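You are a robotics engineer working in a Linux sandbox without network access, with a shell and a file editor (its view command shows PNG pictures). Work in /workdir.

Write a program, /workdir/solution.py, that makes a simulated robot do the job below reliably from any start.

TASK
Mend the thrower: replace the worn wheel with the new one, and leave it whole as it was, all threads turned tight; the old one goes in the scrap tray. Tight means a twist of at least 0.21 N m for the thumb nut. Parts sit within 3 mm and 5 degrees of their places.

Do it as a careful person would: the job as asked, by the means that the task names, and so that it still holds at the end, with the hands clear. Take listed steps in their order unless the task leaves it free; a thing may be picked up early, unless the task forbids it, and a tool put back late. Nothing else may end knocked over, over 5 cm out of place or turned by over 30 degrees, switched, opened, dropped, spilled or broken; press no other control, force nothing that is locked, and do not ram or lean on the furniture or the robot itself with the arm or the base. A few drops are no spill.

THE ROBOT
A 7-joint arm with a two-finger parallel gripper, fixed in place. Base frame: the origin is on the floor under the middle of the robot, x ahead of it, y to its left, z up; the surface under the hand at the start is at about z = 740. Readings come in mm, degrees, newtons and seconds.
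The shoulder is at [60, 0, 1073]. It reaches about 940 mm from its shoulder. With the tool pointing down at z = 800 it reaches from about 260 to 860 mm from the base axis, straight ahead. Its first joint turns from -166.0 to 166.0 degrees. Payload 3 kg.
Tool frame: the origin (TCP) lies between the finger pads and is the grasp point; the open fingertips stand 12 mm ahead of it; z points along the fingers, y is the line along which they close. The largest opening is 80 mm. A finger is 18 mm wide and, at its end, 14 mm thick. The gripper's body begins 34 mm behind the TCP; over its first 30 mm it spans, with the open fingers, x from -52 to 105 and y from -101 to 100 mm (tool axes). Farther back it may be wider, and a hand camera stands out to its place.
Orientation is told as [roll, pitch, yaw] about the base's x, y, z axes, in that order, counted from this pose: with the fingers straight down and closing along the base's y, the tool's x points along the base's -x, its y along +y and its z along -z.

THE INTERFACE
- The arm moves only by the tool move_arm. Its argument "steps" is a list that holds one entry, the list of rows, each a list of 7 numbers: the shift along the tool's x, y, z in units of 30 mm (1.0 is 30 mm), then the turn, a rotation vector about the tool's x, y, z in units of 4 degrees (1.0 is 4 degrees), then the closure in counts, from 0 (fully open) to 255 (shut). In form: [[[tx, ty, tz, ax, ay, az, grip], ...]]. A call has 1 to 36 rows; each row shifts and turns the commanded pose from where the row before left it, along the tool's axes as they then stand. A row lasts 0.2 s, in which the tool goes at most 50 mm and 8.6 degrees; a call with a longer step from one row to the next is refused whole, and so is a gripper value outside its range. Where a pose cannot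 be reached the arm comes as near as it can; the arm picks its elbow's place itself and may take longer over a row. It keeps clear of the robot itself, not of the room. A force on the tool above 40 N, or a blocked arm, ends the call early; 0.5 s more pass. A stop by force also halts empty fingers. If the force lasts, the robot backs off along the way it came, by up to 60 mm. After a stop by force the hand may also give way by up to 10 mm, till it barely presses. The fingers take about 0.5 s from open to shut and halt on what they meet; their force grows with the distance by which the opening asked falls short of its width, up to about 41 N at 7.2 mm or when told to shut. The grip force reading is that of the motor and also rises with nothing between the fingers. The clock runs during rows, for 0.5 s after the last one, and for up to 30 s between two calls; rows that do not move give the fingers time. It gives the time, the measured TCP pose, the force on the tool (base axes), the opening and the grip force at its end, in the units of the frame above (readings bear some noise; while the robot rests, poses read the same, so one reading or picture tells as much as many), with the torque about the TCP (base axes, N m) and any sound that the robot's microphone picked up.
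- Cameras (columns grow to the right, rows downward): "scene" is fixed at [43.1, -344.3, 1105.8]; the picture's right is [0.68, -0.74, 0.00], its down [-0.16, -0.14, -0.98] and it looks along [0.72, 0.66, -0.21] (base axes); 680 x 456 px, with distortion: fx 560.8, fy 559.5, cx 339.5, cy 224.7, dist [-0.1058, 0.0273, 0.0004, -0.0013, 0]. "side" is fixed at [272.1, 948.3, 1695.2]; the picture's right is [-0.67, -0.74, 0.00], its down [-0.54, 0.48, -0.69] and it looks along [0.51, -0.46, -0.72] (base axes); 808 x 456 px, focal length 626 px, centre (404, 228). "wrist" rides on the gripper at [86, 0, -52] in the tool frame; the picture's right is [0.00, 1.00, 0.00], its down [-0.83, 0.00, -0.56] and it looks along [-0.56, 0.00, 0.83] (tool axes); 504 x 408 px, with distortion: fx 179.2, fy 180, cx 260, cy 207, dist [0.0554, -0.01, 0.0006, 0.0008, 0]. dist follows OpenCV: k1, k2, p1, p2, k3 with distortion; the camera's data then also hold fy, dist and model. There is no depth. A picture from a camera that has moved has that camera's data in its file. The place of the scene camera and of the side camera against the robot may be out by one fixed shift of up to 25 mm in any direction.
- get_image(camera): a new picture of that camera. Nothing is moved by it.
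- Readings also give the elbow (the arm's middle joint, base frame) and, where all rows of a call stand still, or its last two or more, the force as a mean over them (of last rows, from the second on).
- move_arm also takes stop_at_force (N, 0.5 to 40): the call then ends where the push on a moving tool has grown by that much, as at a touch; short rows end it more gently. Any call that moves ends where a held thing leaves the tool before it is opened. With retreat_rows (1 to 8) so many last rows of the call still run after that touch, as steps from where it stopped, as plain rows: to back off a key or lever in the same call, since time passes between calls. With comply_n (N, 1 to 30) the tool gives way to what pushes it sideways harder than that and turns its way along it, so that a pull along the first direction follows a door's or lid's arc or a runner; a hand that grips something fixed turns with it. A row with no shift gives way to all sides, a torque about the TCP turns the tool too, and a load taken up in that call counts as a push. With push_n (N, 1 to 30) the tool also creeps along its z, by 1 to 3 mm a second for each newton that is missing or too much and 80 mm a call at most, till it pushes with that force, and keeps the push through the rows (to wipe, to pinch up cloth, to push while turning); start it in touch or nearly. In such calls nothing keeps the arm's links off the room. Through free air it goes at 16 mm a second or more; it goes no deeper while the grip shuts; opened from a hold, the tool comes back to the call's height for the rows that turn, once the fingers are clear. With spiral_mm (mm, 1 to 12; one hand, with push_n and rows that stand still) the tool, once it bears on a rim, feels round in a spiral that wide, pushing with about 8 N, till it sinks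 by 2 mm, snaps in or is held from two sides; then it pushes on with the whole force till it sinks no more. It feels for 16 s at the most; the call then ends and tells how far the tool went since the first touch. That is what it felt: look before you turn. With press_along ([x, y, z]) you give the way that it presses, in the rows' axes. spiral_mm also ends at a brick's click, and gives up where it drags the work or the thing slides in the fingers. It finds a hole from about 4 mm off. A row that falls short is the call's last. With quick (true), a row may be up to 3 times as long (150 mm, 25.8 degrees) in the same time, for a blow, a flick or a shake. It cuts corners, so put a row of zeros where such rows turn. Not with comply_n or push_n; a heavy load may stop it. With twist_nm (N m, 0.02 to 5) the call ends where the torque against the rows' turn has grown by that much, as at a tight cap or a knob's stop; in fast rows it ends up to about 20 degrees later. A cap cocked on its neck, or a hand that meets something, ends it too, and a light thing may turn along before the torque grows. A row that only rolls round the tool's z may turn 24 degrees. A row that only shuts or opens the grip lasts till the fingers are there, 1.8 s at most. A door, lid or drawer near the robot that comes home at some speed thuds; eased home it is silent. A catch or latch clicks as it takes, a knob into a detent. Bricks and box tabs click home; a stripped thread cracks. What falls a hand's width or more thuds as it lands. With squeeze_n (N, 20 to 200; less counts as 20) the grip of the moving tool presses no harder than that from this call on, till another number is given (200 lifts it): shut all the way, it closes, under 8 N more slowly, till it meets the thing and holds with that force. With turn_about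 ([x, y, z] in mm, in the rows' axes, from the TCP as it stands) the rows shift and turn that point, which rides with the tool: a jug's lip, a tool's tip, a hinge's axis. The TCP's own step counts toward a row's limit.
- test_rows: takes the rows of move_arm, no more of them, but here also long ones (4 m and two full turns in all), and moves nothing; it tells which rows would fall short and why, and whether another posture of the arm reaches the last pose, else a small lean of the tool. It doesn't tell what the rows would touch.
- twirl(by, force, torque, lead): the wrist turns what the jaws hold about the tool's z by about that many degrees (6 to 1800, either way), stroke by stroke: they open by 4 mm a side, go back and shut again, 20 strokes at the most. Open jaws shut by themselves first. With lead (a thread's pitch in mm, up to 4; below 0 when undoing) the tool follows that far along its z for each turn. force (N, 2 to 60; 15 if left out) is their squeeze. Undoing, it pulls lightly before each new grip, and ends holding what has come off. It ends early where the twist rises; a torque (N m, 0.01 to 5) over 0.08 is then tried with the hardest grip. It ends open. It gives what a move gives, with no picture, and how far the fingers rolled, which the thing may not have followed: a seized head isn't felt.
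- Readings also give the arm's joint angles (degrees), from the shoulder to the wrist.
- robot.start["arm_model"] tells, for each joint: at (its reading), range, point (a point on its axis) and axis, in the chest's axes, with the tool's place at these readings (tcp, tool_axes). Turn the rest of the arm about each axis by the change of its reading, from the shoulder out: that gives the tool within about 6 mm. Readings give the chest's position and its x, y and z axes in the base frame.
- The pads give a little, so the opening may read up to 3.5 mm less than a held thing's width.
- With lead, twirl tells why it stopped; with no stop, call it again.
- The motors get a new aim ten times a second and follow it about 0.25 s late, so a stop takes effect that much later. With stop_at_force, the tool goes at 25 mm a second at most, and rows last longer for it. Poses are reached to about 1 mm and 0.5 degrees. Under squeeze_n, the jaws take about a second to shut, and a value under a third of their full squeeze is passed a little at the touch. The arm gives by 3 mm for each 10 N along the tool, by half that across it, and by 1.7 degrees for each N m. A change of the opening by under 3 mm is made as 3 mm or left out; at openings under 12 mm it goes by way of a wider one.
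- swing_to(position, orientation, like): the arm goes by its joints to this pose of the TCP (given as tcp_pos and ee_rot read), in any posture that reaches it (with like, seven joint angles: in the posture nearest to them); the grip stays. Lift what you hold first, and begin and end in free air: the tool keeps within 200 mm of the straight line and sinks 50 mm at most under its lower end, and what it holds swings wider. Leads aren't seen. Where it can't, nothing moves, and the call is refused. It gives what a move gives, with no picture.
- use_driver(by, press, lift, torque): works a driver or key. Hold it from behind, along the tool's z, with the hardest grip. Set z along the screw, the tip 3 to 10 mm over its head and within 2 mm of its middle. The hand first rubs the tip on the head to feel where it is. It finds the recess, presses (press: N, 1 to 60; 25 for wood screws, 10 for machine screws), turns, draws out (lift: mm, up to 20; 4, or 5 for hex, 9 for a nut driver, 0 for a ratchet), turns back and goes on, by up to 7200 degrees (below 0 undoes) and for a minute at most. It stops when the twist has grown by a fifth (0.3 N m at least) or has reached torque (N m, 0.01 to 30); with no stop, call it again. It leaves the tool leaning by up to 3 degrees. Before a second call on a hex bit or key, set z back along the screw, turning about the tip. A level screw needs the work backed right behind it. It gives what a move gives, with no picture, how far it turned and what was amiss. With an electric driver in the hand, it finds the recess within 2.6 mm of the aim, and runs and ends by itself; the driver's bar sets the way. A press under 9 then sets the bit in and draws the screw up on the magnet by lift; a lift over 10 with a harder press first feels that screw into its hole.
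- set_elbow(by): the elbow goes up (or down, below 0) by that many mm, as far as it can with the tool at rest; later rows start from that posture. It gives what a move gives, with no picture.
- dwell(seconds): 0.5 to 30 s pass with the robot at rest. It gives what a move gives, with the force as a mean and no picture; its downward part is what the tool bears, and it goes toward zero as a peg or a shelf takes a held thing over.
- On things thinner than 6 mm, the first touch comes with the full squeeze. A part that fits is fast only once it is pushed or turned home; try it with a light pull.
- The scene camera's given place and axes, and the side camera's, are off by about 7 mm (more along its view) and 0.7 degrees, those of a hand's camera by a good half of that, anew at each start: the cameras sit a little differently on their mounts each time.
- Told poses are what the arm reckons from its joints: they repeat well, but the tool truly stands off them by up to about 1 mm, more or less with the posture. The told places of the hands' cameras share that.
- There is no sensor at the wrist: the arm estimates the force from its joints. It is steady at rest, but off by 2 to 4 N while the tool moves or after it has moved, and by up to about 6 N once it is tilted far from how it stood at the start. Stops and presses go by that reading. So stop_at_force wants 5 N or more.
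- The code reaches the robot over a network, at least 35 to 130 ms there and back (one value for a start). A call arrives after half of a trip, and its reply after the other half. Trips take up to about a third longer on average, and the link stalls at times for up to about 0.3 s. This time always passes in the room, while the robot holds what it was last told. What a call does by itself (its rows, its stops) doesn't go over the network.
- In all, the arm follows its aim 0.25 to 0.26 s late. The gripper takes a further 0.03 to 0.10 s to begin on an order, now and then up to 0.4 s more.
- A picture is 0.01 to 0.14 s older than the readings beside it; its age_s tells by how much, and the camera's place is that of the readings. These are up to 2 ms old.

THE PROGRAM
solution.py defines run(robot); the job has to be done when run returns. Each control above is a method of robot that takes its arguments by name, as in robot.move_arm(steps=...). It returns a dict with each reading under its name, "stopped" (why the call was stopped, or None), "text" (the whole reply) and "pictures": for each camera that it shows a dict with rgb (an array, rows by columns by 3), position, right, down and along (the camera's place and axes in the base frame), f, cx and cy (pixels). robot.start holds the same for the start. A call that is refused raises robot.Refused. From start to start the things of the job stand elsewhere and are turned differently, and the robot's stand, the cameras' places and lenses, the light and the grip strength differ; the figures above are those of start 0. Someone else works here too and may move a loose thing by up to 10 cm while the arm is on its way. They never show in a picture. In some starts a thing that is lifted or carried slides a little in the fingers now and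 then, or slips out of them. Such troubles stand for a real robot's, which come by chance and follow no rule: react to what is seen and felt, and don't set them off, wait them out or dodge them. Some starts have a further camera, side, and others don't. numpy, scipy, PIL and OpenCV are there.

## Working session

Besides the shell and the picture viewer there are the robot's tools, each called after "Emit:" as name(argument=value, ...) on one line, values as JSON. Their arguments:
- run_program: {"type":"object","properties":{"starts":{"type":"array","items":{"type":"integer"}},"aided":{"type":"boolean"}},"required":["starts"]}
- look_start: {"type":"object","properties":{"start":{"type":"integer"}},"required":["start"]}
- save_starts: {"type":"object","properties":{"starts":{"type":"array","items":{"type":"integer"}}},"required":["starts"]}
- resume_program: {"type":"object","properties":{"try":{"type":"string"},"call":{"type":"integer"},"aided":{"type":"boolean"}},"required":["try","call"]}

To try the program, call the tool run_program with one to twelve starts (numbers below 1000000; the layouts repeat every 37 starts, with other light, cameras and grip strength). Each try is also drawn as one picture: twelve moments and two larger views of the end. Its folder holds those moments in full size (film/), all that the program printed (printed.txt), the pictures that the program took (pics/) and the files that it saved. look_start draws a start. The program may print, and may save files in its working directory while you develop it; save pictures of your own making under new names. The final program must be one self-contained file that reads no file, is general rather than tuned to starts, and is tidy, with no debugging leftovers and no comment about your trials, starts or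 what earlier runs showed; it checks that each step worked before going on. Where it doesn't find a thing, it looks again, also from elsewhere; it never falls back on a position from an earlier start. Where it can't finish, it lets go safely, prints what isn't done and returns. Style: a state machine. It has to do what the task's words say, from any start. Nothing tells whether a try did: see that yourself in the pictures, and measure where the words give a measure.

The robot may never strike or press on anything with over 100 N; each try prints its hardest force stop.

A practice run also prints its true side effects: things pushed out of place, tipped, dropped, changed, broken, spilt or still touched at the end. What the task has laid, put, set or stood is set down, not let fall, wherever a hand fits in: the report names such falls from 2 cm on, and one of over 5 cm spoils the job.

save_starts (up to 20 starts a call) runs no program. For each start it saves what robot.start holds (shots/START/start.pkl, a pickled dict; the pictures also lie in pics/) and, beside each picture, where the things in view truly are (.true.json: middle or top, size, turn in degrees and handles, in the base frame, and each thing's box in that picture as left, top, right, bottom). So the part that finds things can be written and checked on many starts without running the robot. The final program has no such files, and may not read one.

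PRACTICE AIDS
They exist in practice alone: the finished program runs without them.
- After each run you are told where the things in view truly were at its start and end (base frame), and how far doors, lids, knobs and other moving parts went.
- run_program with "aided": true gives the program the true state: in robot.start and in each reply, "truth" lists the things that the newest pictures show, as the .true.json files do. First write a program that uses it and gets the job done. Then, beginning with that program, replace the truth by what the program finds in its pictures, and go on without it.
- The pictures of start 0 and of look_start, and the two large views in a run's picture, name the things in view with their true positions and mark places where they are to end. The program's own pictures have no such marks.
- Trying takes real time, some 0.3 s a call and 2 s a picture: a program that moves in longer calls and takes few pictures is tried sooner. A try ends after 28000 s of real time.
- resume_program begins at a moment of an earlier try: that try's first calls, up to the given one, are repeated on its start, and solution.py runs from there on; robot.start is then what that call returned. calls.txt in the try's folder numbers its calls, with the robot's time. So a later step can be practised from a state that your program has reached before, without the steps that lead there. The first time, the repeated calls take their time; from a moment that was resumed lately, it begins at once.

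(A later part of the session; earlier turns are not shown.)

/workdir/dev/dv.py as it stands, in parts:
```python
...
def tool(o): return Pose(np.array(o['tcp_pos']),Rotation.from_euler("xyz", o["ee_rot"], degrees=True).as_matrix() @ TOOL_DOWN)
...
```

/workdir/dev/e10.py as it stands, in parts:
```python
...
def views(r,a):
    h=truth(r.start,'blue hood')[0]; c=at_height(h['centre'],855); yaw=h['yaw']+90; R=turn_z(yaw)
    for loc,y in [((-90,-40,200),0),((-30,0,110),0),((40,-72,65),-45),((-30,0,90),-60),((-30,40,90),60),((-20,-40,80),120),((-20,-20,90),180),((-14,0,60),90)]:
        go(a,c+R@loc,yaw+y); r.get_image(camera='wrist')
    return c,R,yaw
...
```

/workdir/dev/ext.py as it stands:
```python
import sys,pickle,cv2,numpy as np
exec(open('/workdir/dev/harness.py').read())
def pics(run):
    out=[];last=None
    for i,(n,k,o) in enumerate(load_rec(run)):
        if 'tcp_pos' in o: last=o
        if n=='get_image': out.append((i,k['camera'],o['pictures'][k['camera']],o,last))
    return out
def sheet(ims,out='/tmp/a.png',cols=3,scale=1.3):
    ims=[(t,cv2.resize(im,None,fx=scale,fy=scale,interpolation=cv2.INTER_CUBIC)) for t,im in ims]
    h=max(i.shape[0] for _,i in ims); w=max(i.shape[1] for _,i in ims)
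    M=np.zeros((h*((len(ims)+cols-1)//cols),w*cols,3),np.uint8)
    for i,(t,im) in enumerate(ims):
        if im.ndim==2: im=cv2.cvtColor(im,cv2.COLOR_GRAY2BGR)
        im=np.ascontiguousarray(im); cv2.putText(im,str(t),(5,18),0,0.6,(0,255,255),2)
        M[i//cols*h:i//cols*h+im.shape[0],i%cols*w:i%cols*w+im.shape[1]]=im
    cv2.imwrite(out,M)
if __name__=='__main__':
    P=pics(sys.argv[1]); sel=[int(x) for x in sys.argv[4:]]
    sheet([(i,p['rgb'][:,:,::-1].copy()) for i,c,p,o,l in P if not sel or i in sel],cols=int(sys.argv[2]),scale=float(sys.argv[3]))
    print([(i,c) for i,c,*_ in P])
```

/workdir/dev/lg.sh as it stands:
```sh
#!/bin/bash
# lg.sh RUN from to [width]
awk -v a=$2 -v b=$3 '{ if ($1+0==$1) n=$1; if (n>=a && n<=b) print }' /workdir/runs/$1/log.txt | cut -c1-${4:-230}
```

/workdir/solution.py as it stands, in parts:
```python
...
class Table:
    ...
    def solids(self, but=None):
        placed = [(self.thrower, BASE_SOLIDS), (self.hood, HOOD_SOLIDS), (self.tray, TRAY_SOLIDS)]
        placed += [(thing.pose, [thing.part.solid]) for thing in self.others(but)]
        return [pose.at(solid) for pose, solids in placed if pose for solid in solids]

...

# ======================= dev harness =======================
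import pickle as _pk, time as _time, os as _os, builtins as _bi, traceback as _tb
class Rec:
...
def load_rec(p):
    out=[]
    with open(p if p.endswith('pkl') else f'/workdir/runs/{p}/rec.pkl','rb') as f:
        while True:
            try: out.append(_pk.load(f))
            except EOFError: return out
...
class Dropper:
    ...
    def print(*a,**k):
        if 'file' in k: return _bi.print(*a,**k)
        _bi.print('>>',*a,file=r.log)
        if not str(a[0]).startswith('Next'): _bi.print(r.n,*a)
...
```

Emit:
run_program(starts=[0,19,36,5,7,8,9,11,12], aided=true)

```text
start 0: the program ran to its end; ended at 710 s after 306 calls; force stops 0; side effects: none; picture: runs/020_start0/film.png
truly, at the start (base frame, mm): drive wheel middle [700.0, 457.0, 809.0], turned -90.0 degrees; brass spacer middle [700.0, 457.0, 827.0], turned -90.0 degrees; new wheel middle [750.0, 124.0, 754.0], turned 167.0 degrees; blue hood middle [725.0, 400.0, 831.0], turned -90.0 degrees; thumb nut middle [781.0, 472.0, 867.0], turned -90.0 degrees; thumb nut middle [781.0, 328.0, 867.0], turned -90.0 degrees; thrower scrap top [815.0, -20.0, 744.0], turned -90.0 degrees
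truly, at the end (base frame, mm): drive wheel middle [700.0, 457.0, 809.0], turned -90.0 degrees; brass spacer middle [700.0, 457.0, 827.0], turned -90.0 degrees; new wheel middle [750.0, 124.0, 754.0], turned 167.0 degrees; brass spacer middle [577.0, 550.0, 744.0], turned -90.0 degrees; blue hood middle [526.0, 65.0, 788.0], turned -90.0 degrees; shaft cap middle [700.0, 457.0, 839.0], turned -90.0 degrees; shaft cap middle [516.0, 491.0, 747.0], turned -90.0 degrees; thumb nut middle [534.0, 310.0, 752.0], turned -119.0 degrees; thumb nut middle [556.0, 410.0, 752.0], turned -115.0 degrees; worn wheel middle [814.0, -22.0, 758.0], turned -90.0 degrees; thrower scrap top [816.0, -20.0, 744.0], turned -90.0 degrees
0 cwd /workdir/runs/020_start0
27 The new wheel is upright on the table, with room round it, tilted by 0 degrees.
172 That did not work: the worn wheel is not seen in the scrap tray.
215 That did not work: the worn wheel is nowhere to be seen.
258 That did not work: the worn wheel is nowhere to be seen.
304 That did not work: the worn wheel is nowhere to be seen.
306 Not done: put the worn wheel in the scrap tray; fit the new wheel; put the spacer back; press the shaft cap on; put the hood back; turn the thumb nuts tight; check the finished work.
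306 thrower (array([725.67, 399.32, 854.8 ]), -0.37) mount [ 1.    3.14  0.95  0.08 -0.27  0.09] clock [618. 560. 962.] 306

start 19: the program ran to its end; ended at 527 s after 251 calls; force stops 0; side effects: none; picture: runs/020_start19/film.png
truly, at the start (base frame, mm): drive wheel middle [600.0, 407.0, 809.0], turned -90.0 degrees; new wheel middle [868.0, 263.0, 754.0], turned 93.0 degrees; blue hood middle [625.0, 350.0, 831.0], turned -90.0 degrees; thumb nut middle [681.0, 422.0, 867.0], turned -90.0 degrees; thumb nut middle [681.0, 278.0, 867.0], turned -90.0 degrees; worn wheel middle [600.0, 293.0, 809.0], turned -90.0 degrees; thrower scrap top [715.0, -70.0, 744.0], turned -90.0 degrees
truly, at the end (base frame, mm): drive wheel middle [600.0, 407.0, 809.0], turned -90.0 degrees; brass spacer middle [600.0, 407.0, 827.0], turned -90.0 degrees; new wheel middle [868.0, 263.0, 754.0], turned 93.0 degrees; brass spacer middle [375.0, 381.0, 744.0], turned -90.0 degrees; blue hood middle [469.0, -15.0, 788.0], turned -90.0 degrees; shaft cap middle [600.0, 407.0, 839.0], turned -90.0 degrees; shaft cap middle [414.0, 260.0, 747.0], turned -91.0 degrees; thumb nut middle [457.0, 441.0, 752.0], turned -126.0 degrees; thumb nut middle [457.0, 340.0, 752.0], turned -116.0 degrees; thrower scrap top [715.0, -70.0, 744.0], turned -90.0 degrees; ball thrower leaflet middle [970.0, 600.0, 873.0], turned -80.0 degrees
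0 cwd /workdir/runs/020_start19
31 The new wheel is upright on the table, with room round it, tilted by 0 degrees.
144 That did not work: the worn wheel is not seen in the scrap tray.
179 That did not work: the worn wheel is nowhere to be seen.
214 That did not work: the worn wheel is nowhere to be seen.
249 That did not work: the worn wheel is nowhere to be seen.
251 Not done: put the worn wheel in the scrap tray; fit the new wheel; put the spacer back; press the shaft cap on; put the hood back; turn the thumb nuts tight; check the finished work.
251 thrower (array([624.49, 350.66, 855.1 ]), 0.35) mount [ 0.09 -4.59 -3.11 -0.24  0.12 -0.03] clock [590. 588. 961.] 251

start 36: the program ran to its end; ended at 677 s after 293 calls; force stops 0; side effects: none; picture: runs/020_start36/film.png
truly, at the start (base frame, mm): drive wheel middle [700.0, 457.0, 809.0], turned -90.0 degrees; brass spacer middle [700.0, 457.0, 827.0], turned -90.0 degrees; new wheel middle [842.0, 230.0, 754.0], turned -136.0 degrees; blue hood middle [725.0, 400.0, 831.0], turned -90.0 degrees; thumb nut middle [781.0, 472.0, 867.0], turned -90.0 degrees; thumb nut middle [781.0, 328.0, 867.0], turned -90.0 degrees; worn wheel middle [700.0, 343.0, 809.0], turned -90.0 degrees; thrower scrap top [815.0, -20.0, 744.0], turned -90.0 degrees
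truly, at the end (base frame, mm): drive wheel middle [700.0, 457.0, 809.0], turned -90.0 degrees; brass spacer middle [700.0, 457.0, 827.0], turned -90.0 degrees; new wheel middle [842.0, 230.0, 754.0], turned -136.0 degrees; brass spacer middle [477.0, 370.0, 744.0], turned -90.0 degrees; blue hood middle [556.0, 64.0, 788.0], turned -90.0 degrees; shaft cap middle [700.0, 457.0, 839.0], turned -90.0 degrees; shaft cap middle [515.0, 489.0, 747.0], turned -90.0 degrees; thumb nut middle [534.0, 309.0, 752.0], turned -87.0 degrees; thumb nut middle [556.0, 409.0, 752.0], turned -115.0 degrees; worn wheel middle [815.0, -22.0, 758.0], turned -90.0 degrees; thrower scrap top [816.0, -21.0, 744.0], turned -90.0 degrees
0 cwd /workdir/runs/020_start36
28 The new wheel is upright on the table, with room round it, tilted by 0 degrees.
171 That did not work: the worn wheel is not seen in the scrap tray.
208 That did not work: the worn wheel is nowhere to be seen.
245 That did not work: the worn wheel is nowhere to be seen.
291 That did not work: the worn wheel is nowhere to be seen.
293 Not done: put the worn wheel in the scrap tray; fit the new wheel; put the spacer back; press the shaft cap on; put the hood back; turn the thumb nuts tight; check the finished work.
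293 thrower (array([725.02, 400.09, 855.3 ]), -0.24) mount [ 3.18  3.02 -2.27  0.22 -0.34  0.14] clock [617. 561. 962.] 293

start 5: the program ran to its end; ended at 313 s after 122 calls; force stops 0; side effects: none; picture: runs/020_start5/film.png
truly, at the start (base frame, mm): drive wheel middle [600.0, 457.0, 809.0], turned -90.0 degrees; new wheel middle [730.0, 200.0, 754.0], turned 67.0 degrees; blue hood middle [625.0, 400.0, 831.0], turned -90.0 degrees; thumb nut middle [681.0, 472.0, 867.0], turned -90.0 degrees; thumb nut middle [681.0, 328.0, 867.0], turned -90.0 degrees; thrower scrap top [715.0, -20.0, 744.0], turned -90.0 degrees
truly, at the end (base frame, mm): drive wheel middle [600.0, 457.0, 809.0], turned -90.0 degrees; brass spacer middle [600.0, 457.0, 827.0], turned -90.0 degrees; new wheel middle [730.0, 200.0, 754.0], turned 67.0 degrees; brass spacer middle [600.0, 343.0, 827.0], turned -90.0 degrees; blue hood middle [471.0, 64.0, 788.0], turned -90.0 degrees; shaft cap middle [600.0, 457.0, 839.0], turned -90.0 degrees; shaft cap middle [475.0, 432.0, 747.0], turned -164.0 degrees; thumb nut middle [455.0, 309.0, 752.0], turned -106.0 degrees; thumb nut middle [456.0, 409.0, 752.0], turned -120.0 degrees; worn wheel middle [600.0, 343.0, 809.0], turned -90.0 degrees; thrower scrap top [715.0, -20.0, 744.0], turned -90.0 degrees; ball thrower leaflet middle [878.0, 678.0, 873.0], turned -81.0 degrees
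0 cwd /workdir/runs/020_start5
27 The new wheel is upright on the table, with room round it, tilted by 0 degrees.
102 INJECTED DROP cap [520.8, 405.1, 899.9]
  STOP 102 pull_cap/put_aside/park/travel/glide stopped: the held thing left the tool; the commanded pose is now the measured one
102 That did not work: the arm was stopped: the held thing left the tool.
115 The shaft cap is found somewhere else, tilted by 119 degrees.
115 That did not work: the hand cannot get at the shaft cap.
117 That did not work: the hand cannot get at the shaft cap.
119 That did not work: the hand cannot get at the shaft cap.
121 Not done: pull the shaft cap off; take the spacer off; put the worn wheel in the scrap tray; fit the new wheel; put the spacer back; press the shaft cap on; put the hood back; turn the thumb nuts tight; check the finished work.
121 thrower (array([624.99, 399.57, 854.8 ]), -0.57) mount [ 4.87  1.16  2.65  0.21  0.14 -0.09] clock [504. 432. 900.] 121

start 7: the program ran to its end; ended at 1121 s after 529 calls; force stops 0; side effects: none; picture: runs/020_start7/film.png
truly, at the start (base frame, mm): drive wheel middle [650.0, 457.0, 809.0], turned -90.0 degrees; brass spacer middle [650.0, 457.0, 827.0], turned -90.0 degrees; new wheel middle [613.0, 62.0, 754.0], turned -126.0 degrees; blue hood middle [675.0, 400.0, 831.0], turned -90.0 degrees; thumb nut middle [731.0, 472.0, 867.0], turned -90.0 degrees; thumb nut middle [731.0, 328.0, 867.0], turned -90.0 degrees; thrower scrap top [765.0, 202.0, 744.0], turned -167.0 degrees
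truly, at the end (base frame, mm): 
0 cwd /workdir/runs/020_start7
27 The new wheel is upright on the table, with room round it, tilted by 0 degrees.
43 INJECTED DROP nut [669.8, 347.5, 917.6]
  STOP 43 undo_nuts/put_aside/park/travel/glide stopped: the held thing left the tool; the commanded pose is now the measured one
43 That did not work: the arm was stopped: the held thing left the tool.
53 The thumb nut is found somewhere else, tilted by 54 degrees.
58 Another look is needed: something is in the hand's way.
68 The thumb nut is found somewhere else, tilted by 54 degrees.
73 Another look is needed: something is in the hand's way.
83 The thumb nut is found somewhere else, tilted by 54 degrees.
88 Another look is needed: something is in the hand's way.
98 The thumb nut is found somewhere else, tilted by 54 degrees.
103 Another look is needed: something is in the hand's way.
113 The thumb nut is found somewhere else, tilted by 54 degrees.
118 Another look is needed: something is in the hand's way.
128 The thumb nut is found somewhere else, tilted by 54 degrees.
133 Another look is needed: something is in the hand's way.
143 The thumb nut is found somewhere else, tilted by 54 degrees.
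168 The thumb nut is upright on the table, with room round it, tilted by 0 degrees.
252 INJECTED DROP spacer [575.8, 285.7, 901.0]
  STOP 252 take_spacer/put_aside/park/travel/glide stopped: the held thing left the tool; the commanded pose is now the measured one
252 That did not work: the arm was stopped: the held thing left the tool.
265 The spacer is found somewhere else, tilted by 0 degrees.
296 That did not work: the worn wheel is not seen in the scrap tray.
363 That did not work: the worn wheel is nowhere to be seen.
388 The worn wheel is found somewhere else, tilted by 99 degrees.
440 That did not work: the worn wheel is nowhere to be seen.
468 The worn wheel is found somewhere else, tilted by 82 degrees.
482 The worn wheel is found somewhere else, tilted by 127 degrees.
525 That did not work: the worn wheel is nowhere to be seen.
527 Not done: put the worn wheel in the scrap tray; fit the new wheel; put the spacer back; press the shaft cap on; put the hood back; turn the thumb nuts tight; check the finished work.
527 thrower (array([676.13, 399.09, 855.  ]), -1.15) mount [ 0.22 -3.77  6.27 -0.19 -1.07  0.88] clock [596. 581. 961.] 527

start 8: the program ran to its end; ended at 801 s after 345 calls; force stops 0; side effects: none; picture: runs/020_start8/film.png
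truly, at the start (base frame, mm): drive wheel middle [600.0, 557.0, 809.0], turned -90.0 degrees; new wheel middle [577.0, 279.0, 754.0], turned 95.0 degrees; blue hood middle [625.0, 500.0, 831.0], turned -90.0 degrees; thumb nut middle [681.0, 572.0, 867.0], turned -90.0 degrees; thumb nut middle [681.0, 428.0, 867.0], turned -90.0 degrees; thrower scrap top [715.0, 80.0, 744.0], turned -90.0 degrees
truly, at the end (base frame, mm): drive wheel middle [600.0, 557.0, 809.0], turned -90.0 degrees; brass spacer middle [600.0, 556.0, 827.0], turned -91.0 degrees; new wheel middle [577.0, 279.0, 754.0], turned 95.0 degrees; brass spacer middle [375.0, 470.0, 744.0], turned -93.0 degrees; blue hood middle [410.0, 225.0, 788.0], turned -90.0 degrees; shaft cap middle [600.0, 557.0, 839.0], turned -90.0 degrees; shaft cap middle [416.0, 590.0, 747.0], turned -90.0 degrees; thumb nut middle [434.0, 410.0, 752.0], turned -71.0 degrees; thumb nut middle [454.0, 509.0, 752.0], turned -126.0 degrees; worn wheel middle [714.0, 80.0, 758.0], turned -122.0 degrees; thrower scrap top [715.0, 80.0, 744.0], turned -90.0 degrees
0 cwd /workdir/runs/020_start8
28 The new wheel is upright on the table, with room round it, tilted by 0 degrees.
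117 INJECTED DROP hood [546.2, 417.3, 974.8]
  STOP 117 lift_hood/park_hood/carry_hood/travel/glide stopped: the held thing left the tool; the commanded pose is now the measured one
117 That did not work: the arm was stopped: the held thing left the tool.
189 That did not work: the worn wheel is not seen in the scrap tray.
226 That did not work: the worn wheel is nowhere to be seen.
272 That did not work: the worn wheel is nowhere to be seen.
342 That did not work: the worn wheel is nowhere to be seen.
344 Not done: put the worn wheel in the scrap tray; fit the new wheel; put the spacer back; press the shaft cap on; put the hood back; turn the thumb nuts tight; check the finished work.
344 thrower (array([625.54, 499.76, 855.5 ]), -0.36) mount [ -3.04   1.98 -12.05   0.09   0.17   0.21] clock [522. 641. 961.] 344

start 9: the program ran to its end; ended at 731 s after 307 calls; force stops 0; side effects: none; picture: runs/020_start9/film.png
truly, at the start (base frame, mm): new wheel middle [644.0, 95.0, 754.0], turned -5.0 degrees; blue hood middle [675.0, 400.0, 831.0], turned -90.0 degrees; thumb nut middle [731.0, 472.0, 867.0], turned -90.0 degrees; thumb nut middle [731.0, 328.0, 867.0], turned -90.0 degrees; worn wheel middle [650.0, 343.0, 809.0], turned -90.0 degrees; thrower scrap top [765.0, -20.0, 744.0], turned -90.0 degrees
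truly, at the end (base frame, mm): drive wheel middle [650.0, 457.0, 809.0], turned -90.0 degrees; brass spacer middle [650.0, 457.0, 827.0], turned -90.0 degrees; new wheel middle [644.0, 95.0, 754.0], turned -5.0 degrees; brass spacer middle [425.0, 431.0, 744.0], turned -90.0 degrees; blue hood middle [460.0, 80.0, 788.0], turned -90.0 degrees; shaft cap middle [650.0, 457.0, 839.0], turned -90.0 degrees; shaft cap middle [465.0, 311.0, 747.0], turned -90.0 degrees; thumb nut middle [487.0, 490.0, 752.0], turned -122.0 degrees; thumb nut middle [505.0, 390.0, 752.0], turned -118.0 degrees; worn wheel middle [765.0, -20.0, 758.0], turned 157.0 degrees; thrower scrap top [766.0, -20.0, 744.0], turned -90.0 degrees
0 cwd /workdir/runs/020_start9
27 The new wheel is upright on the table, with room round it, tilted by 0 degrees.
151 INJECTED DROP worn [682.2, 244.0, 900.7]
  STOP 151 scrap_wheel/travel/glide stopped: the held thing left the tool; the commanded pose is now the measured one
151 That did not work: the arm was stopped: the held thing left the tool.
164 The worn wheel is found somewhere else, tilted by 0 degrees.
179 That did not work: the worn wheel is not seen in the scrap tray.
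249 That did not work: the worn wheel is nowhere to be seen.
304 That did not work: the worn wheel is nowhere to be seen.
306 Not done: put the worn wheel in the scrap tray; fit the new wheel; put the spacer back; press the shaft cap on; put the hood back; turn the thumb nuts tight; check the finished work.
306 thrower (array([674.67, 399.99, 854.8 ]), 0.14) mount [-2.46  0.16 -1.16  0.2   0.42 -0.09] clock [522. 475. 900.] 306

start 11: the program ran to its end; ended at 1318 s after 542 calls; force stops 0; side effects: none; picture: runs/020_start11/film.png
truly, at the start (base frame, mm): drive wheel middle [600.0, 407.0, 809.0], turned -90.0 degrees; new wheel middle [475.0, 61.0, 754.0], turned -134.0 degrees; blue hood middle [625.0, 350.0, 831.0], turned -90.0 degrees; thumb nut middle [681.0, 422.0, 867.0], turned -90.0 degrees; thumb nut middle [681.0, 278.0, 867.0], turned -90.0 degrees; thrower scrap top [694.0, 148.0, 744.0], turned 82.0 degrees; scrap tray middle [694.0, 148.0, 755.0], turned 82.0 degrees
truly, at the end (base frame, mm): drive wheel middle [600.0, 407.0, 809.0], turned -90.0 degrees; brass spacer middle [600.0, 407.0, 827.0], turned -90.0 degrees; new wheel middle [475.0, 61.0, 754.0], turned -134.0 degrees; brass spacer middle [600.0, 293.0, 827.0], turned -90.0 degrees; blue hood middle [680.0, -90.0, 788.0], turned -90.0 degrees; shaft cap middle [600.0, 407.0, 839.0], turned -90.0 degrees; shaft cap middle [600.0, 293.0, 839.0], turned -90.0 degrees; thumb nut middle [487.0, 446.0, 755.0], turned -117.0 degrees; thumb nut middle [457.0, 340.0, 752.0], turned -113.0 degrees; worn wheel middle [600.0, 293.0, 809.0], turned -90.0 degrees; thrower scrap top [694.0, 148.0, 744.0], turned 82.0 degrees; scrap tray middle [694.0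, 148.0, 755.0], turned 82.0 degrees
 is found somewhere else, tilted by 170 degrees.
150 The thumb nut is found somewhere else, tilted by 171 degrees.
164 The thumb nut is found somewhere else, tilted by 43 degrees.
178 The thumb nut is found somewhere else, tilted by 166 degrees.
181 That has to wait until the hood is off: the thumb nut could not be picked up.
210 The thumb nut is found somewhere else, tilted by 166 degrees.
224 The thumb nut is found somewhere else, tilted by 165 degrees.
238 The thumb nut is found somewhere else, tilted by 170 degrees.
252 The thumb nut is found somewhere else, tilted by 63 degrees.
266 The thumb nut is found somewhere else, tilted by 68 degrees.
280 The thumb nut is found somewhere else, tilted by 39 degrees.
294 The thumb nut is found somewhere else, tilted by 164 degrees.
308 The thumb nut is found somewhere else, tilted by 167 degrees.
311 That did not work: the thumb nut could not be picked up.
324 The thumb nut is found somewhere else, tilted by 167 degrees.
338 The thumb nut is found somewhere else, tilted by 166 degrees.
352 The thumb nut is found somewhere else, tilted by 168 degrees.
366 The thumb nut is found somewhere else, tilted by 167 degrees.
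380 The thumb nut is found somewhere else, tilted by 168 degrees.
394 The thumb nut is found somewhere else, tilted by 112 degrees.
408 The thumb nut is found somewhere else, tilted by 166 degrees.
422 The thumb nut is found somewhere else, tilted by 171 degrees.
425 That did not work: the thumb nut could not be picked up.
438 The thumb nut is found somewhere else, tilted by 37 degrees.
452 The thumb nut is found somewhere else, tilted by 166 degrees.
466 The thumb nut is found somewhere else, tilted by 69 degrees.
480 The thumb nut is found somewhere else, tilted by 168 degrees.
494 The thumb nut is found somewhere else, tilted by 163 degrees.
508 The thumb nut is found somewhere else, tilted by 168 degrees.
522 The thumb nut is found somewhere else, tilted by 108 degrees.
536 The thumb nut is found somewhere else, tilted by 114 degrees.
539 That did not work: the thumb nut could not be picked up.
541 Not done: have the thumb nuts at hand; tell which wheel is worn; pull the shaft cap off; take the spacer off; put the worn wheel in the scrap tray; fit the new wheel; put the spacer back; press the shaft cap on; put the hood back; turn the thumb nuts tight; check the finished work.
541 thrower (array([624.71, 350.46, 854.9 ]), 0.45) mount [ 2.73 -2.96 -6.06 -0.53  0.36 -0.63] clock [456. 340. 901.] 541

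start 12: the program ran to its end; ended at 540 s after 271 calls; force stops 0; side effects: none; picture: runs/020_start12/film.png
truly, at the start (base frame, mm): drive wheel middle [600.0, 457.0, 809.0], turned -90.0 degrees; new wheel middle [536.0, 182.0, 754.0], turned -10.0 degrees; blue hood middle [625.0, 400.0, 831.0], turned -90.0 degrees; thumb nut middle [681.0, 472.0, 867.0], turned -90.0 degrees; thumb nut middle [681.0, 328.0, 867.0], turned -90.0 degrees; thrower scrap top [715.0, -20.0, 744.0], turned -90.0 degrees
truly, at the end (base frame, mm): drive wheel middle [600.0, 457.0, 809.0], turned -90.0 degrees; brass spacer middle [600.0, 457.0, 827.0], turned -90.0 degrees; new wheel middle [536.0, 182.0, 754.0], turned -10.0 degrees; brass spacer middle [375.0, 390.0, 744.0], turned -90.0 degrees; blue hood middle [440.0, 666.0, 788.0], turned -90.0 degrees; shaft cap middle [600.0, 457.0, 839.0], turned -90.0 degrees; shaft cap middle [415.0, 310.0, 747.0], turned -120.0 degrees; thumb nut middle [393.0, 469.0, 752.0], turned 93.0 degrees; thumb nut middle [454.0, 390.0, 752.0], turned -118.0 degrees; worn wheel middle [715.0, -20.0, 758.0], turned -100.0 degrees; thrower scrap top [716.0, -20.0, 744.0], turned -90.0 degrees; ball thrower leaflet middle [931.0, 711.0, 873.0], turned -93.0 degrees
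0 cwd /workdir/runs/020_start12
27 The new wheel is upright on the table, with room round it, tilted by 0 degrees.
152 That did not work: the worn wheel is not seen in the scrap tray.
193 That did not work: the worn wheel is nowhere to be seen.
228 That did not work: the worn wheel is nowhere to be seen.
269 That did not work: the worn wheel is nowhere to be seen.
271 Not done: put the worn wheel in the scrap tray; fit the new wheel; put the spacer back; press the shaft cap on; put the hood back; turn the thumb nuts tight; check the finished work.
271 thrower (array([625.02, 400.03, 855.2 ]), 0.12) mount [-1.05 -1.17  3.88 -0.21  0.06 -0.56] clock [565. 607. 962.] 271
```

```bash
cd /workdir/dev; ls ../runs/020_start5; cat > dbg.py <<'E'
# replays a run's own program offline; hooks may stop it or collect data
import sys,os,numpy as np,cv2,pickle
from ext import load_rec,sheet
np.set_printoptions(suppress=True,linewidth=200,precision=2)
class Stop(BaseException): pass
class Refused(Exception): pass
class Fake:
    Refused=Refused
    def __init__(s,run,upto):
        s.R=load_rec(run); s.start=s.R[0][2]; s.n=0; s.upto=upto; s.truth={}
    def __getattr__(s,name):
        def call(**k):
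            if s.n>=s.upto or s.n+1>=len(s.R): raise Stop()
            s.n+=1; nm,kk,o=s.R[s.n]; assert nm==name,(s.n,nm,name)
            if 'truth' in o and name=='get_image': s.seen=o['truth']
            return o
        return call
def source(run):
    for p in (f'/workdir/runs/{run}/solution.py',f'/workdir/dev/snap/{run[:3]}.py'):
        if os.path.exists(p): return open(p).read().split('# ======================= dev harness')[0]
def replay(run,upto=10**6,hook=None,src=None):
    G={'__name__':'builtins','print':lambda *a,**k:None}; exec(src or source(run),G)
    f=Fake(run,upto); j=G['Job'](f)
    if hook: hook(G,j,f)
    frames={}
    try: j.run()
    except Stop:
        tb=sys.exc_info()[2]
        while tb: frames[tb.tb_frame.f_code.co_name]=dict(tb.tb_frame.f_locals); tb=tb.tb_next
    return G,j,frames
E
mkdir -p snap; cp ../solution.py snap/020.py
cat > collect.py <<'E'
# saves the inputs of every examine of some runs to data/
from dbg import *
os.makedirs('data',exist_ok=True)
for run in sys.argv[1:]:
    out=[]
    def hook(G,j,f):
        ex=G['Job'].examine; lk=G['Job'].look; views=[]
        def look(s):
            v=lk(s); views.append((f.R[f.n][2]['pictures']['wrist'],s.mount.copy(),v.tool.place,v.tool.axes,s.arm.opening,f.R[f.n][2].get('truth',[]))); return v
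        def examine(s,thing,place):
            views.clear(); solids=[x.astype(np.float32) for x in s.table.solids(thing)]; n=f.n
            r=ex(s,thing,place)
            out.append(dict(run=run,call=n,part=thing.part.name,place=place,views=list(views),solids=solids,found=r,pose=(thing.pose.place,thing.pose.axes),z=s.table.z)); return r
        G['Job'].look=look; G['Job'].examine=examine
    replay(run,hook=hook)
    keep=[];seen=[]
    for e in out:
        if not any(e['part']==p and np.linalg.norm(e['place']-q)<4 for p,q in seen[-3:]): keep.append(e)
        seen.append((e['part'],e['place']))
    pickle.dump(keep,open(f'data/{run}.pkl','wb')); print(run,len(out),len(keep))
E
time python collect.py 020_start5 020_start7 020_start9 020_start11
```

```text
calls.txt
film
film.png
log.txt
pics
printed.txt
rec.pkl
solution.py
020_start5 2 2
020_start7 25 18
020_start9 10 9
020_start11 33 3
real	2m32.115s
user	2m31.335s
sys	0m0.581s
```

```bash
cd /workdir/dev; ./lg.sh 020_start0 155 172; ./lg.sh 020_start5 100 118; ./lg.sh 020_start7 41 62
```

```text
155 take_spacer/put_aside/park/set_down/rise 456.8 3 p 575.8 549.2 777.4 r 0.0 -0.2 0.1 F 1.5 0.0 -0.1 Mz -0.28 op 35.0 0.1  
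156 take_spacer/put_aside/park/set_down 457.8 2 p 575.5 549.3 817.3 r 0.0 -0.2 0.1 F 0.9 -0.6 0.4 Mz -0.22 op 41.0 0.0  
157 take_spacer/put_aside/park/sees/look PIC brass spacer [577.0, 550.0, 744.0] y-90 t0
>> Next: put the worn wheel in the scrap tray.
158 scrap_wheel/take_off_shaft/travel/glide 461.1 12 p 700.4 342.4 901.3 r -0.1 0.1 -0.3 F 1.7 -0.9 1.1 Mz -0.11 op 74.1 0.2  
159 scrap_wheel/take_off_shaft/travel/approach/creep 463.9 11 p 700.5 342.4 847.1 r -0.2 0.1 -0.3 F 1.6 0.6 2.0 Mz -0.14 op 74.1 0.1 stop=12.0  
160 scrap_wheel/take_off_shaft/take/approach/creep 465.8 7 p 700.4 342.7 816.4 r -0.2 0.1 -0.3 F 0.8 -0.7 1.4 Mz -0.2 op 74.1 0.1 stop=12.0  
161 scrap_wheel/take_off_shaft/take/set_gap 467.3 1 p 700.4 342.6 816.3 r -0.2 0.1 -0.3 F 0.6 -1.0 1.6 Mz -0.2 op 56.0 41.2 sque=200  
162 scrap_wheel/take_off_shaft/lift/rise 469.0 6 p 700.2 342.5 832.0 r -0.2 0.1 -0.3 F 0.8 -0.9 -0.9 Mz -0.39 op 56.0 40.5  
163 scrap_wheel/take_off_shaft/rise 470.6 5 p 700.2 342.2 878.5 r -0.2 0.1 -0.3 F 1.4 0.2 -1.3 Mz -0.4 op 56.0 40.7  
164 scrap_wheel/travel/glide 474.0 14 p 813.7 -22.0 900.7 r -0.2 0.1 -0.3 F -0.2 -0.4 -0.8 Mz -0.3 op 56.0 41.5  
165 scrap_wheel/look PIC worn wheel [814.0, -21.0, 893.0] y-90 t0
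166 scrap_wheel/set_down/creep 479.6 24 p 813.8 -22.0 786.1 r -0.2 0.1 -0.3 F 0.5 -0.2 -0.1 Mz -0.22 op 56.0 40.9 stop=12.0  
167 scrap_wheel/set_down/touch_down/creep 482.4 12 p 814.0 -22.3 765.6 r -0.2 0.1 -0.3 F 1.3 -2.3 0.5 Mz -0.3 op 56.0 40.5 stop=7.0 stopped in row 11: TOUCH 
168 scrap_wheel/set_down/set_gap 483.2 1 p 814.0 -22.3 765.5 r -0.2 0.1 -0.3 F 2.0 -2.2 0.0 Mz -0.3 op 68.0 0.2 sque=200  
169 scrap_wheel/set_down/rise 484.4 3 p 813.1 -21.9 790.5 r -0.2 0.1 -0.3 F 0.6 -1.8 0.9 Mz -0.45 op 68.0 0.1  
170 scrap_wheel/set_down 485.3 2 p 813.8 -21.2 830.3 r -0.2 0.1 -0.2 F 1.7 -0.3 0.7 Mz -0.33 op 74.1 0.1  
171 _tray/search/look_down_on/look_from/travel/glide 487.3 7 p 845.8 -21.7 960.2 r 0.0 0.0 -1.5 F 1.0 -0.9 -0.7 Mz -0.4 op 79.9 0.0  
172 d/locate_tray/search/look_down_on/look_from/look PIC worn wheel [814.0, -22.0, 758.0] y-90 t0; thrower scrap [816.0, -20.0, 744.0] y-90 tNone; scrap tray [816.0, -20.0, 755.0] y-90 t0
>> That did not work: the worn wheel is not seen in the scrap tray.
>> Next: put the worn wheel in the scrap tray.
100 pull_cap/take_off_shaft/lift/rise 276.7 6 p 600.1 341.7 859.9 r 0.0 0.1 -0.4 F -0.3 1.4 1.8 Mz 0.0 op 18.0 44.1  pop
101 pull_cap/take_off_shaft/rise 277.7 2 p 600.4 341.5 870.5 r 0.1 0.0 -0.4 F 0.5 2.4 0.7 Mz 0.03 op 18.0 44.0  
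>> INJECTED DROP cap [520.8, 405.1, 899.9]
102 pull_cap/put_aside/park/travel/glide 280.8 11 p 520.8 405.1 899.9 r -0.2 -0.2 -0.5 F -0.3 2.4 0.4 Mz 0.09 op 0.0 33.7 stopped: the held thing left the tool 
>> That did not work: the arm was stopped: the held thing left the tool.
>> Next: pull the shaft cap off.
103 recover/free_hand/set_gap 281.8 1 p 520.8 405.1 899.9 r -0.2 -0.2 -0.5 F -0.3 2.2 0.4 Mz 0.09 op 14.0 0.0 sque=200  
104 recover/free_hand/rise 282.5 1 p 520.8 405.0 901.1 r -0.2 -0.2 -0.5 F 0.3 2.1 0.4 Mz 0.03 op 14.0 0.1  
105 ocate/search/look_down_on/look_from/travel/glide 284.5 7 p 543.4 424.6 961.0 r 0.1 0.0 41.3 F 0.5 3.1 0.0 Mz -0.03 op 79.5 0.0  
106 _aside/locate/search/look_down_on/look_from/look PIC shaft cap [475.0, 432.0, 747.0] y-164 t180
107 /put_aside/locate/examine/look_from/travel/glide 286.4 4 p 522.2 484.7 901.1 r 0.1 0.2 46.4 F -0.2 -1.0 1.2 Mz 0.09 op 79.5 0.0  
108 e/locate/examine/look_from/travel/approach/creep 288.5 8 p 522.1 484.9 864.8 r 0.1 0.2 46.4 F 0.5 1.2 -0.5 Mz 0.1 op 79.5 0.1 stop=12.0  
109 pull_cap/put_aside/locate/examine/look_from/look PIC 
110 /put_aside/locate/examine/look_from/travel/glide 292.0 14 p 449.1 449.9 902.4 r 0.0 0.2 -33.6 F -1.6 1.2 0.8 Mz -0.01 op 79.5 0.0  
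111 e/locate/examine/look_from/travel/approach/creep 295.9 17 p 449.1 450.6 818.7 r -0.1 0.2 -33.5 F -0.1 0.1 -0.1 Mz 0.26 op 79.5 0.1 stop=12.0  
112 pull_cap/put_aside/locate/examine/look_from/look PIC 
113 /put_aside/locate/examine/look_from/travel/glide 302.8 31 p 503.8 431.9 900.5 r 0.1 -0.2 176.6 F 0.4 0.8 1.2 Mz 0.05 op 79.5 0.1  
114 e/locate/examine/look_from/travel/approach/creep 306.2 14 p 503.3 432.6 832.9 r 0.1 -0.2 176.6 F -0.5 0.3 0.4 Mz 0.14 op 79.5 0.0 stop=12.0  
115 pull_cap/put_aside/locate/examine/look_from/look PIC 
>> The shaft cap is found somewhere else, tilted by 119 degrees.
>> That did not work: the hand cannot get at the shaft cap.
>> Next: pull the shaft cap off.
116 recover/free_hand/set_gap 307.5 1 p 503.4 432.4 833.0 r 0.1 -0.2 176.5 F -0.5 0.3 0.1 Mz 0.13 op 79.5 0.1 sque=200  
117 recover/free_hand/rise 309.3 6 p 503.6 431.8 900.4 r 0.1 -0.2 176.5 F -0.5 1.2 -2.2 Mz -0.03 op 79.5 0.0  
>> That did not work: the hand cannot get at the shaft cap.
>> Next: pull the shaft cap off.
118 recover/free_hand/set_gap 310.2 1 p 503.5 432.1 900.4 r 0.1 -0.2 176.5 F -0.5 1.2 -2.1 Mz -0.06 op 79.5 0.0 sque=200  
41 undo_nuts/unscrew/comes_up 126.4 1 p 730.7 325.8 889.0 r 0.0 -0.1 -137.9 F 0.4 0.4 -1.3 Mz 0.05 op 28.5 33.7  
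42 undo_nuts/unscrew/lift_nut/lift/approach/creep 127.8 4 p 730.8 325.8 904.2 r 0.0 0.0 -137.9 F 0.9 0.3 0.1 Mz 0.15 op 28.5 34.2 stop=20  
>> INJECTED DROP nut [669.8, 347.5, 917.6]
43 undo_nuts/put_aside/park/travel/glide 131.6 29 p 669.8 347.5 917.6 r -0.2 0.1 165.2 F 0.7 -0.2 -1.0 Mz 0.0 op 0.0 26.4 stopped: the held thing left the tool 
>> That did not work: the arm was stopped: the held thing left the tool.
>> Next: undo the thumb nuts.
44 recover/free_hand/set_gap 132.4 1 p 669.8 347.5 917.7 r -0.2 0.1 165.2 F 0.8 0.1 -1.0 Mz 0.0 op 13.9 0.0 sque=200  
45 recover/free_hand/rise 133.2 1 p 669.8 347.5 917.6 r -0.2 0.1 165.2 F 0.9 -0.1 -1.1 Mz 0.02 op 13.9 0.1  
46 ocate/search/look_down_on/look_from/travel/glide 137.3 18 p 695.7 362.9 977.2 r -0.1 0.2 29.6 F 0.6 -1.3 -0.6 Mz -0.04 op 80.0 0.0  
47 _aside/locate/search/look_down_on/look_from/look PIC thumb nut [677.0, 342.0, 868.0] y72 t65
48 /put_aside/locate/examine/look_from/travel/glide 139.0 3 p 733.3 376.5 943.7 r -0.1 0.1 29.2 F 0.2 -1.1 0.5 Mz 0.09 op 80.0 0.0  
49 ndo_nuts/put_aside/locate/examine/look_from/look PIC ball thrower leaflet [963.0, 717.0, 873.0] y-88 t0
50 /put_aside/locate/examine/look_from/travel/glide 141.9 11 p 653.3 365.6 944.0 r 0.2 -0.2 -50.9 F -0.2 0.7 -1.0 Mz 0.14 op 80.0 0.0  
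51 ndo_nuts/put_aside/locate/examine/look_from/look PIC 
52 /put_aside/locate/examine/look_from/travel/glide 148.0 27 p 700.3 332.1 944.4 r 0.3 0.0 159.4 F 0.8 1.3 -1.2 Mz 0.1 op 80.0 0.0  
53 ndo_nuts/put_aside/locate/examine/look_from/look PIC 
>> The thumb nut is found somewhere else, tilted by 54 degrees.
54 undo_nuts/put_aside/pick_up/travel/glide 153.8 22 p 672.7 343.7 938.2 r 0.1 0.3 -6.9 F 1.0 -0.5 -2.7 Mz 0.04 op 46.9 0.0  
55 undo_nuts/put_aside/pick_up/sees/look PIC 
56 undo_nuts/put_aside/pick_up/take/approach/creep 154.8 1 p 672.7 343.5 937.8 r 0.1 0.3 -6.8 F 0.6 -0.7 -2.9 Mz 0.04 op 46.9 0.1 stop=12.0  
57 undo_nuts/put_aside/pick_up/take/approach/creep 157.8 14 p 672.0 343.6 891.2 r 0.2 0.4 -6.8 F -0.4 1.4 0.8 Mz 0.14 op 46.9 0.1 stop=12.0 stopped in row 12: TOUCH 
58 undo_nuts/put_aside/pick_up/take/approach/creep 159.0 4 p 672.0 343.9 891.2 r 0.2 0.4 -6.8 F -0.4 1.0 1.1 Mz 0.15 op 46.8 0.0 stop=12.0 stopped in row 3: TOUCH 
>> Another look is needed: something is in the hand's way.
59 undo_nuts/put_aside/pick_up/free_hand/set_gap 159.8 1 p 672.0 343.1 891.2 r 0.2 0.3 -6.8 F 0.5 3.5 1.2 Mz 0.15 op 47.1 1.3 sque=200  
60 undo_nuts/put_aside/pick_up/free_hand/rise 160.9 3 p 672.4 342.7 916.6 r 0.1 0.3 -6.8 F 0.7 0.9 -1.6 Mz -0.07 op 46.9 0.1  
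61 ocate/search/look_down_on/look_from/travel/glide 162.7 6 p 712.0 358.3 976.5 r 0.1 0.1 28.9 F -0.3 0.3 -1.4 Mz 0.06 op 80.0 0.1  
62 ick_up/locate/search/look_down_on/look_from/look PIC 
```

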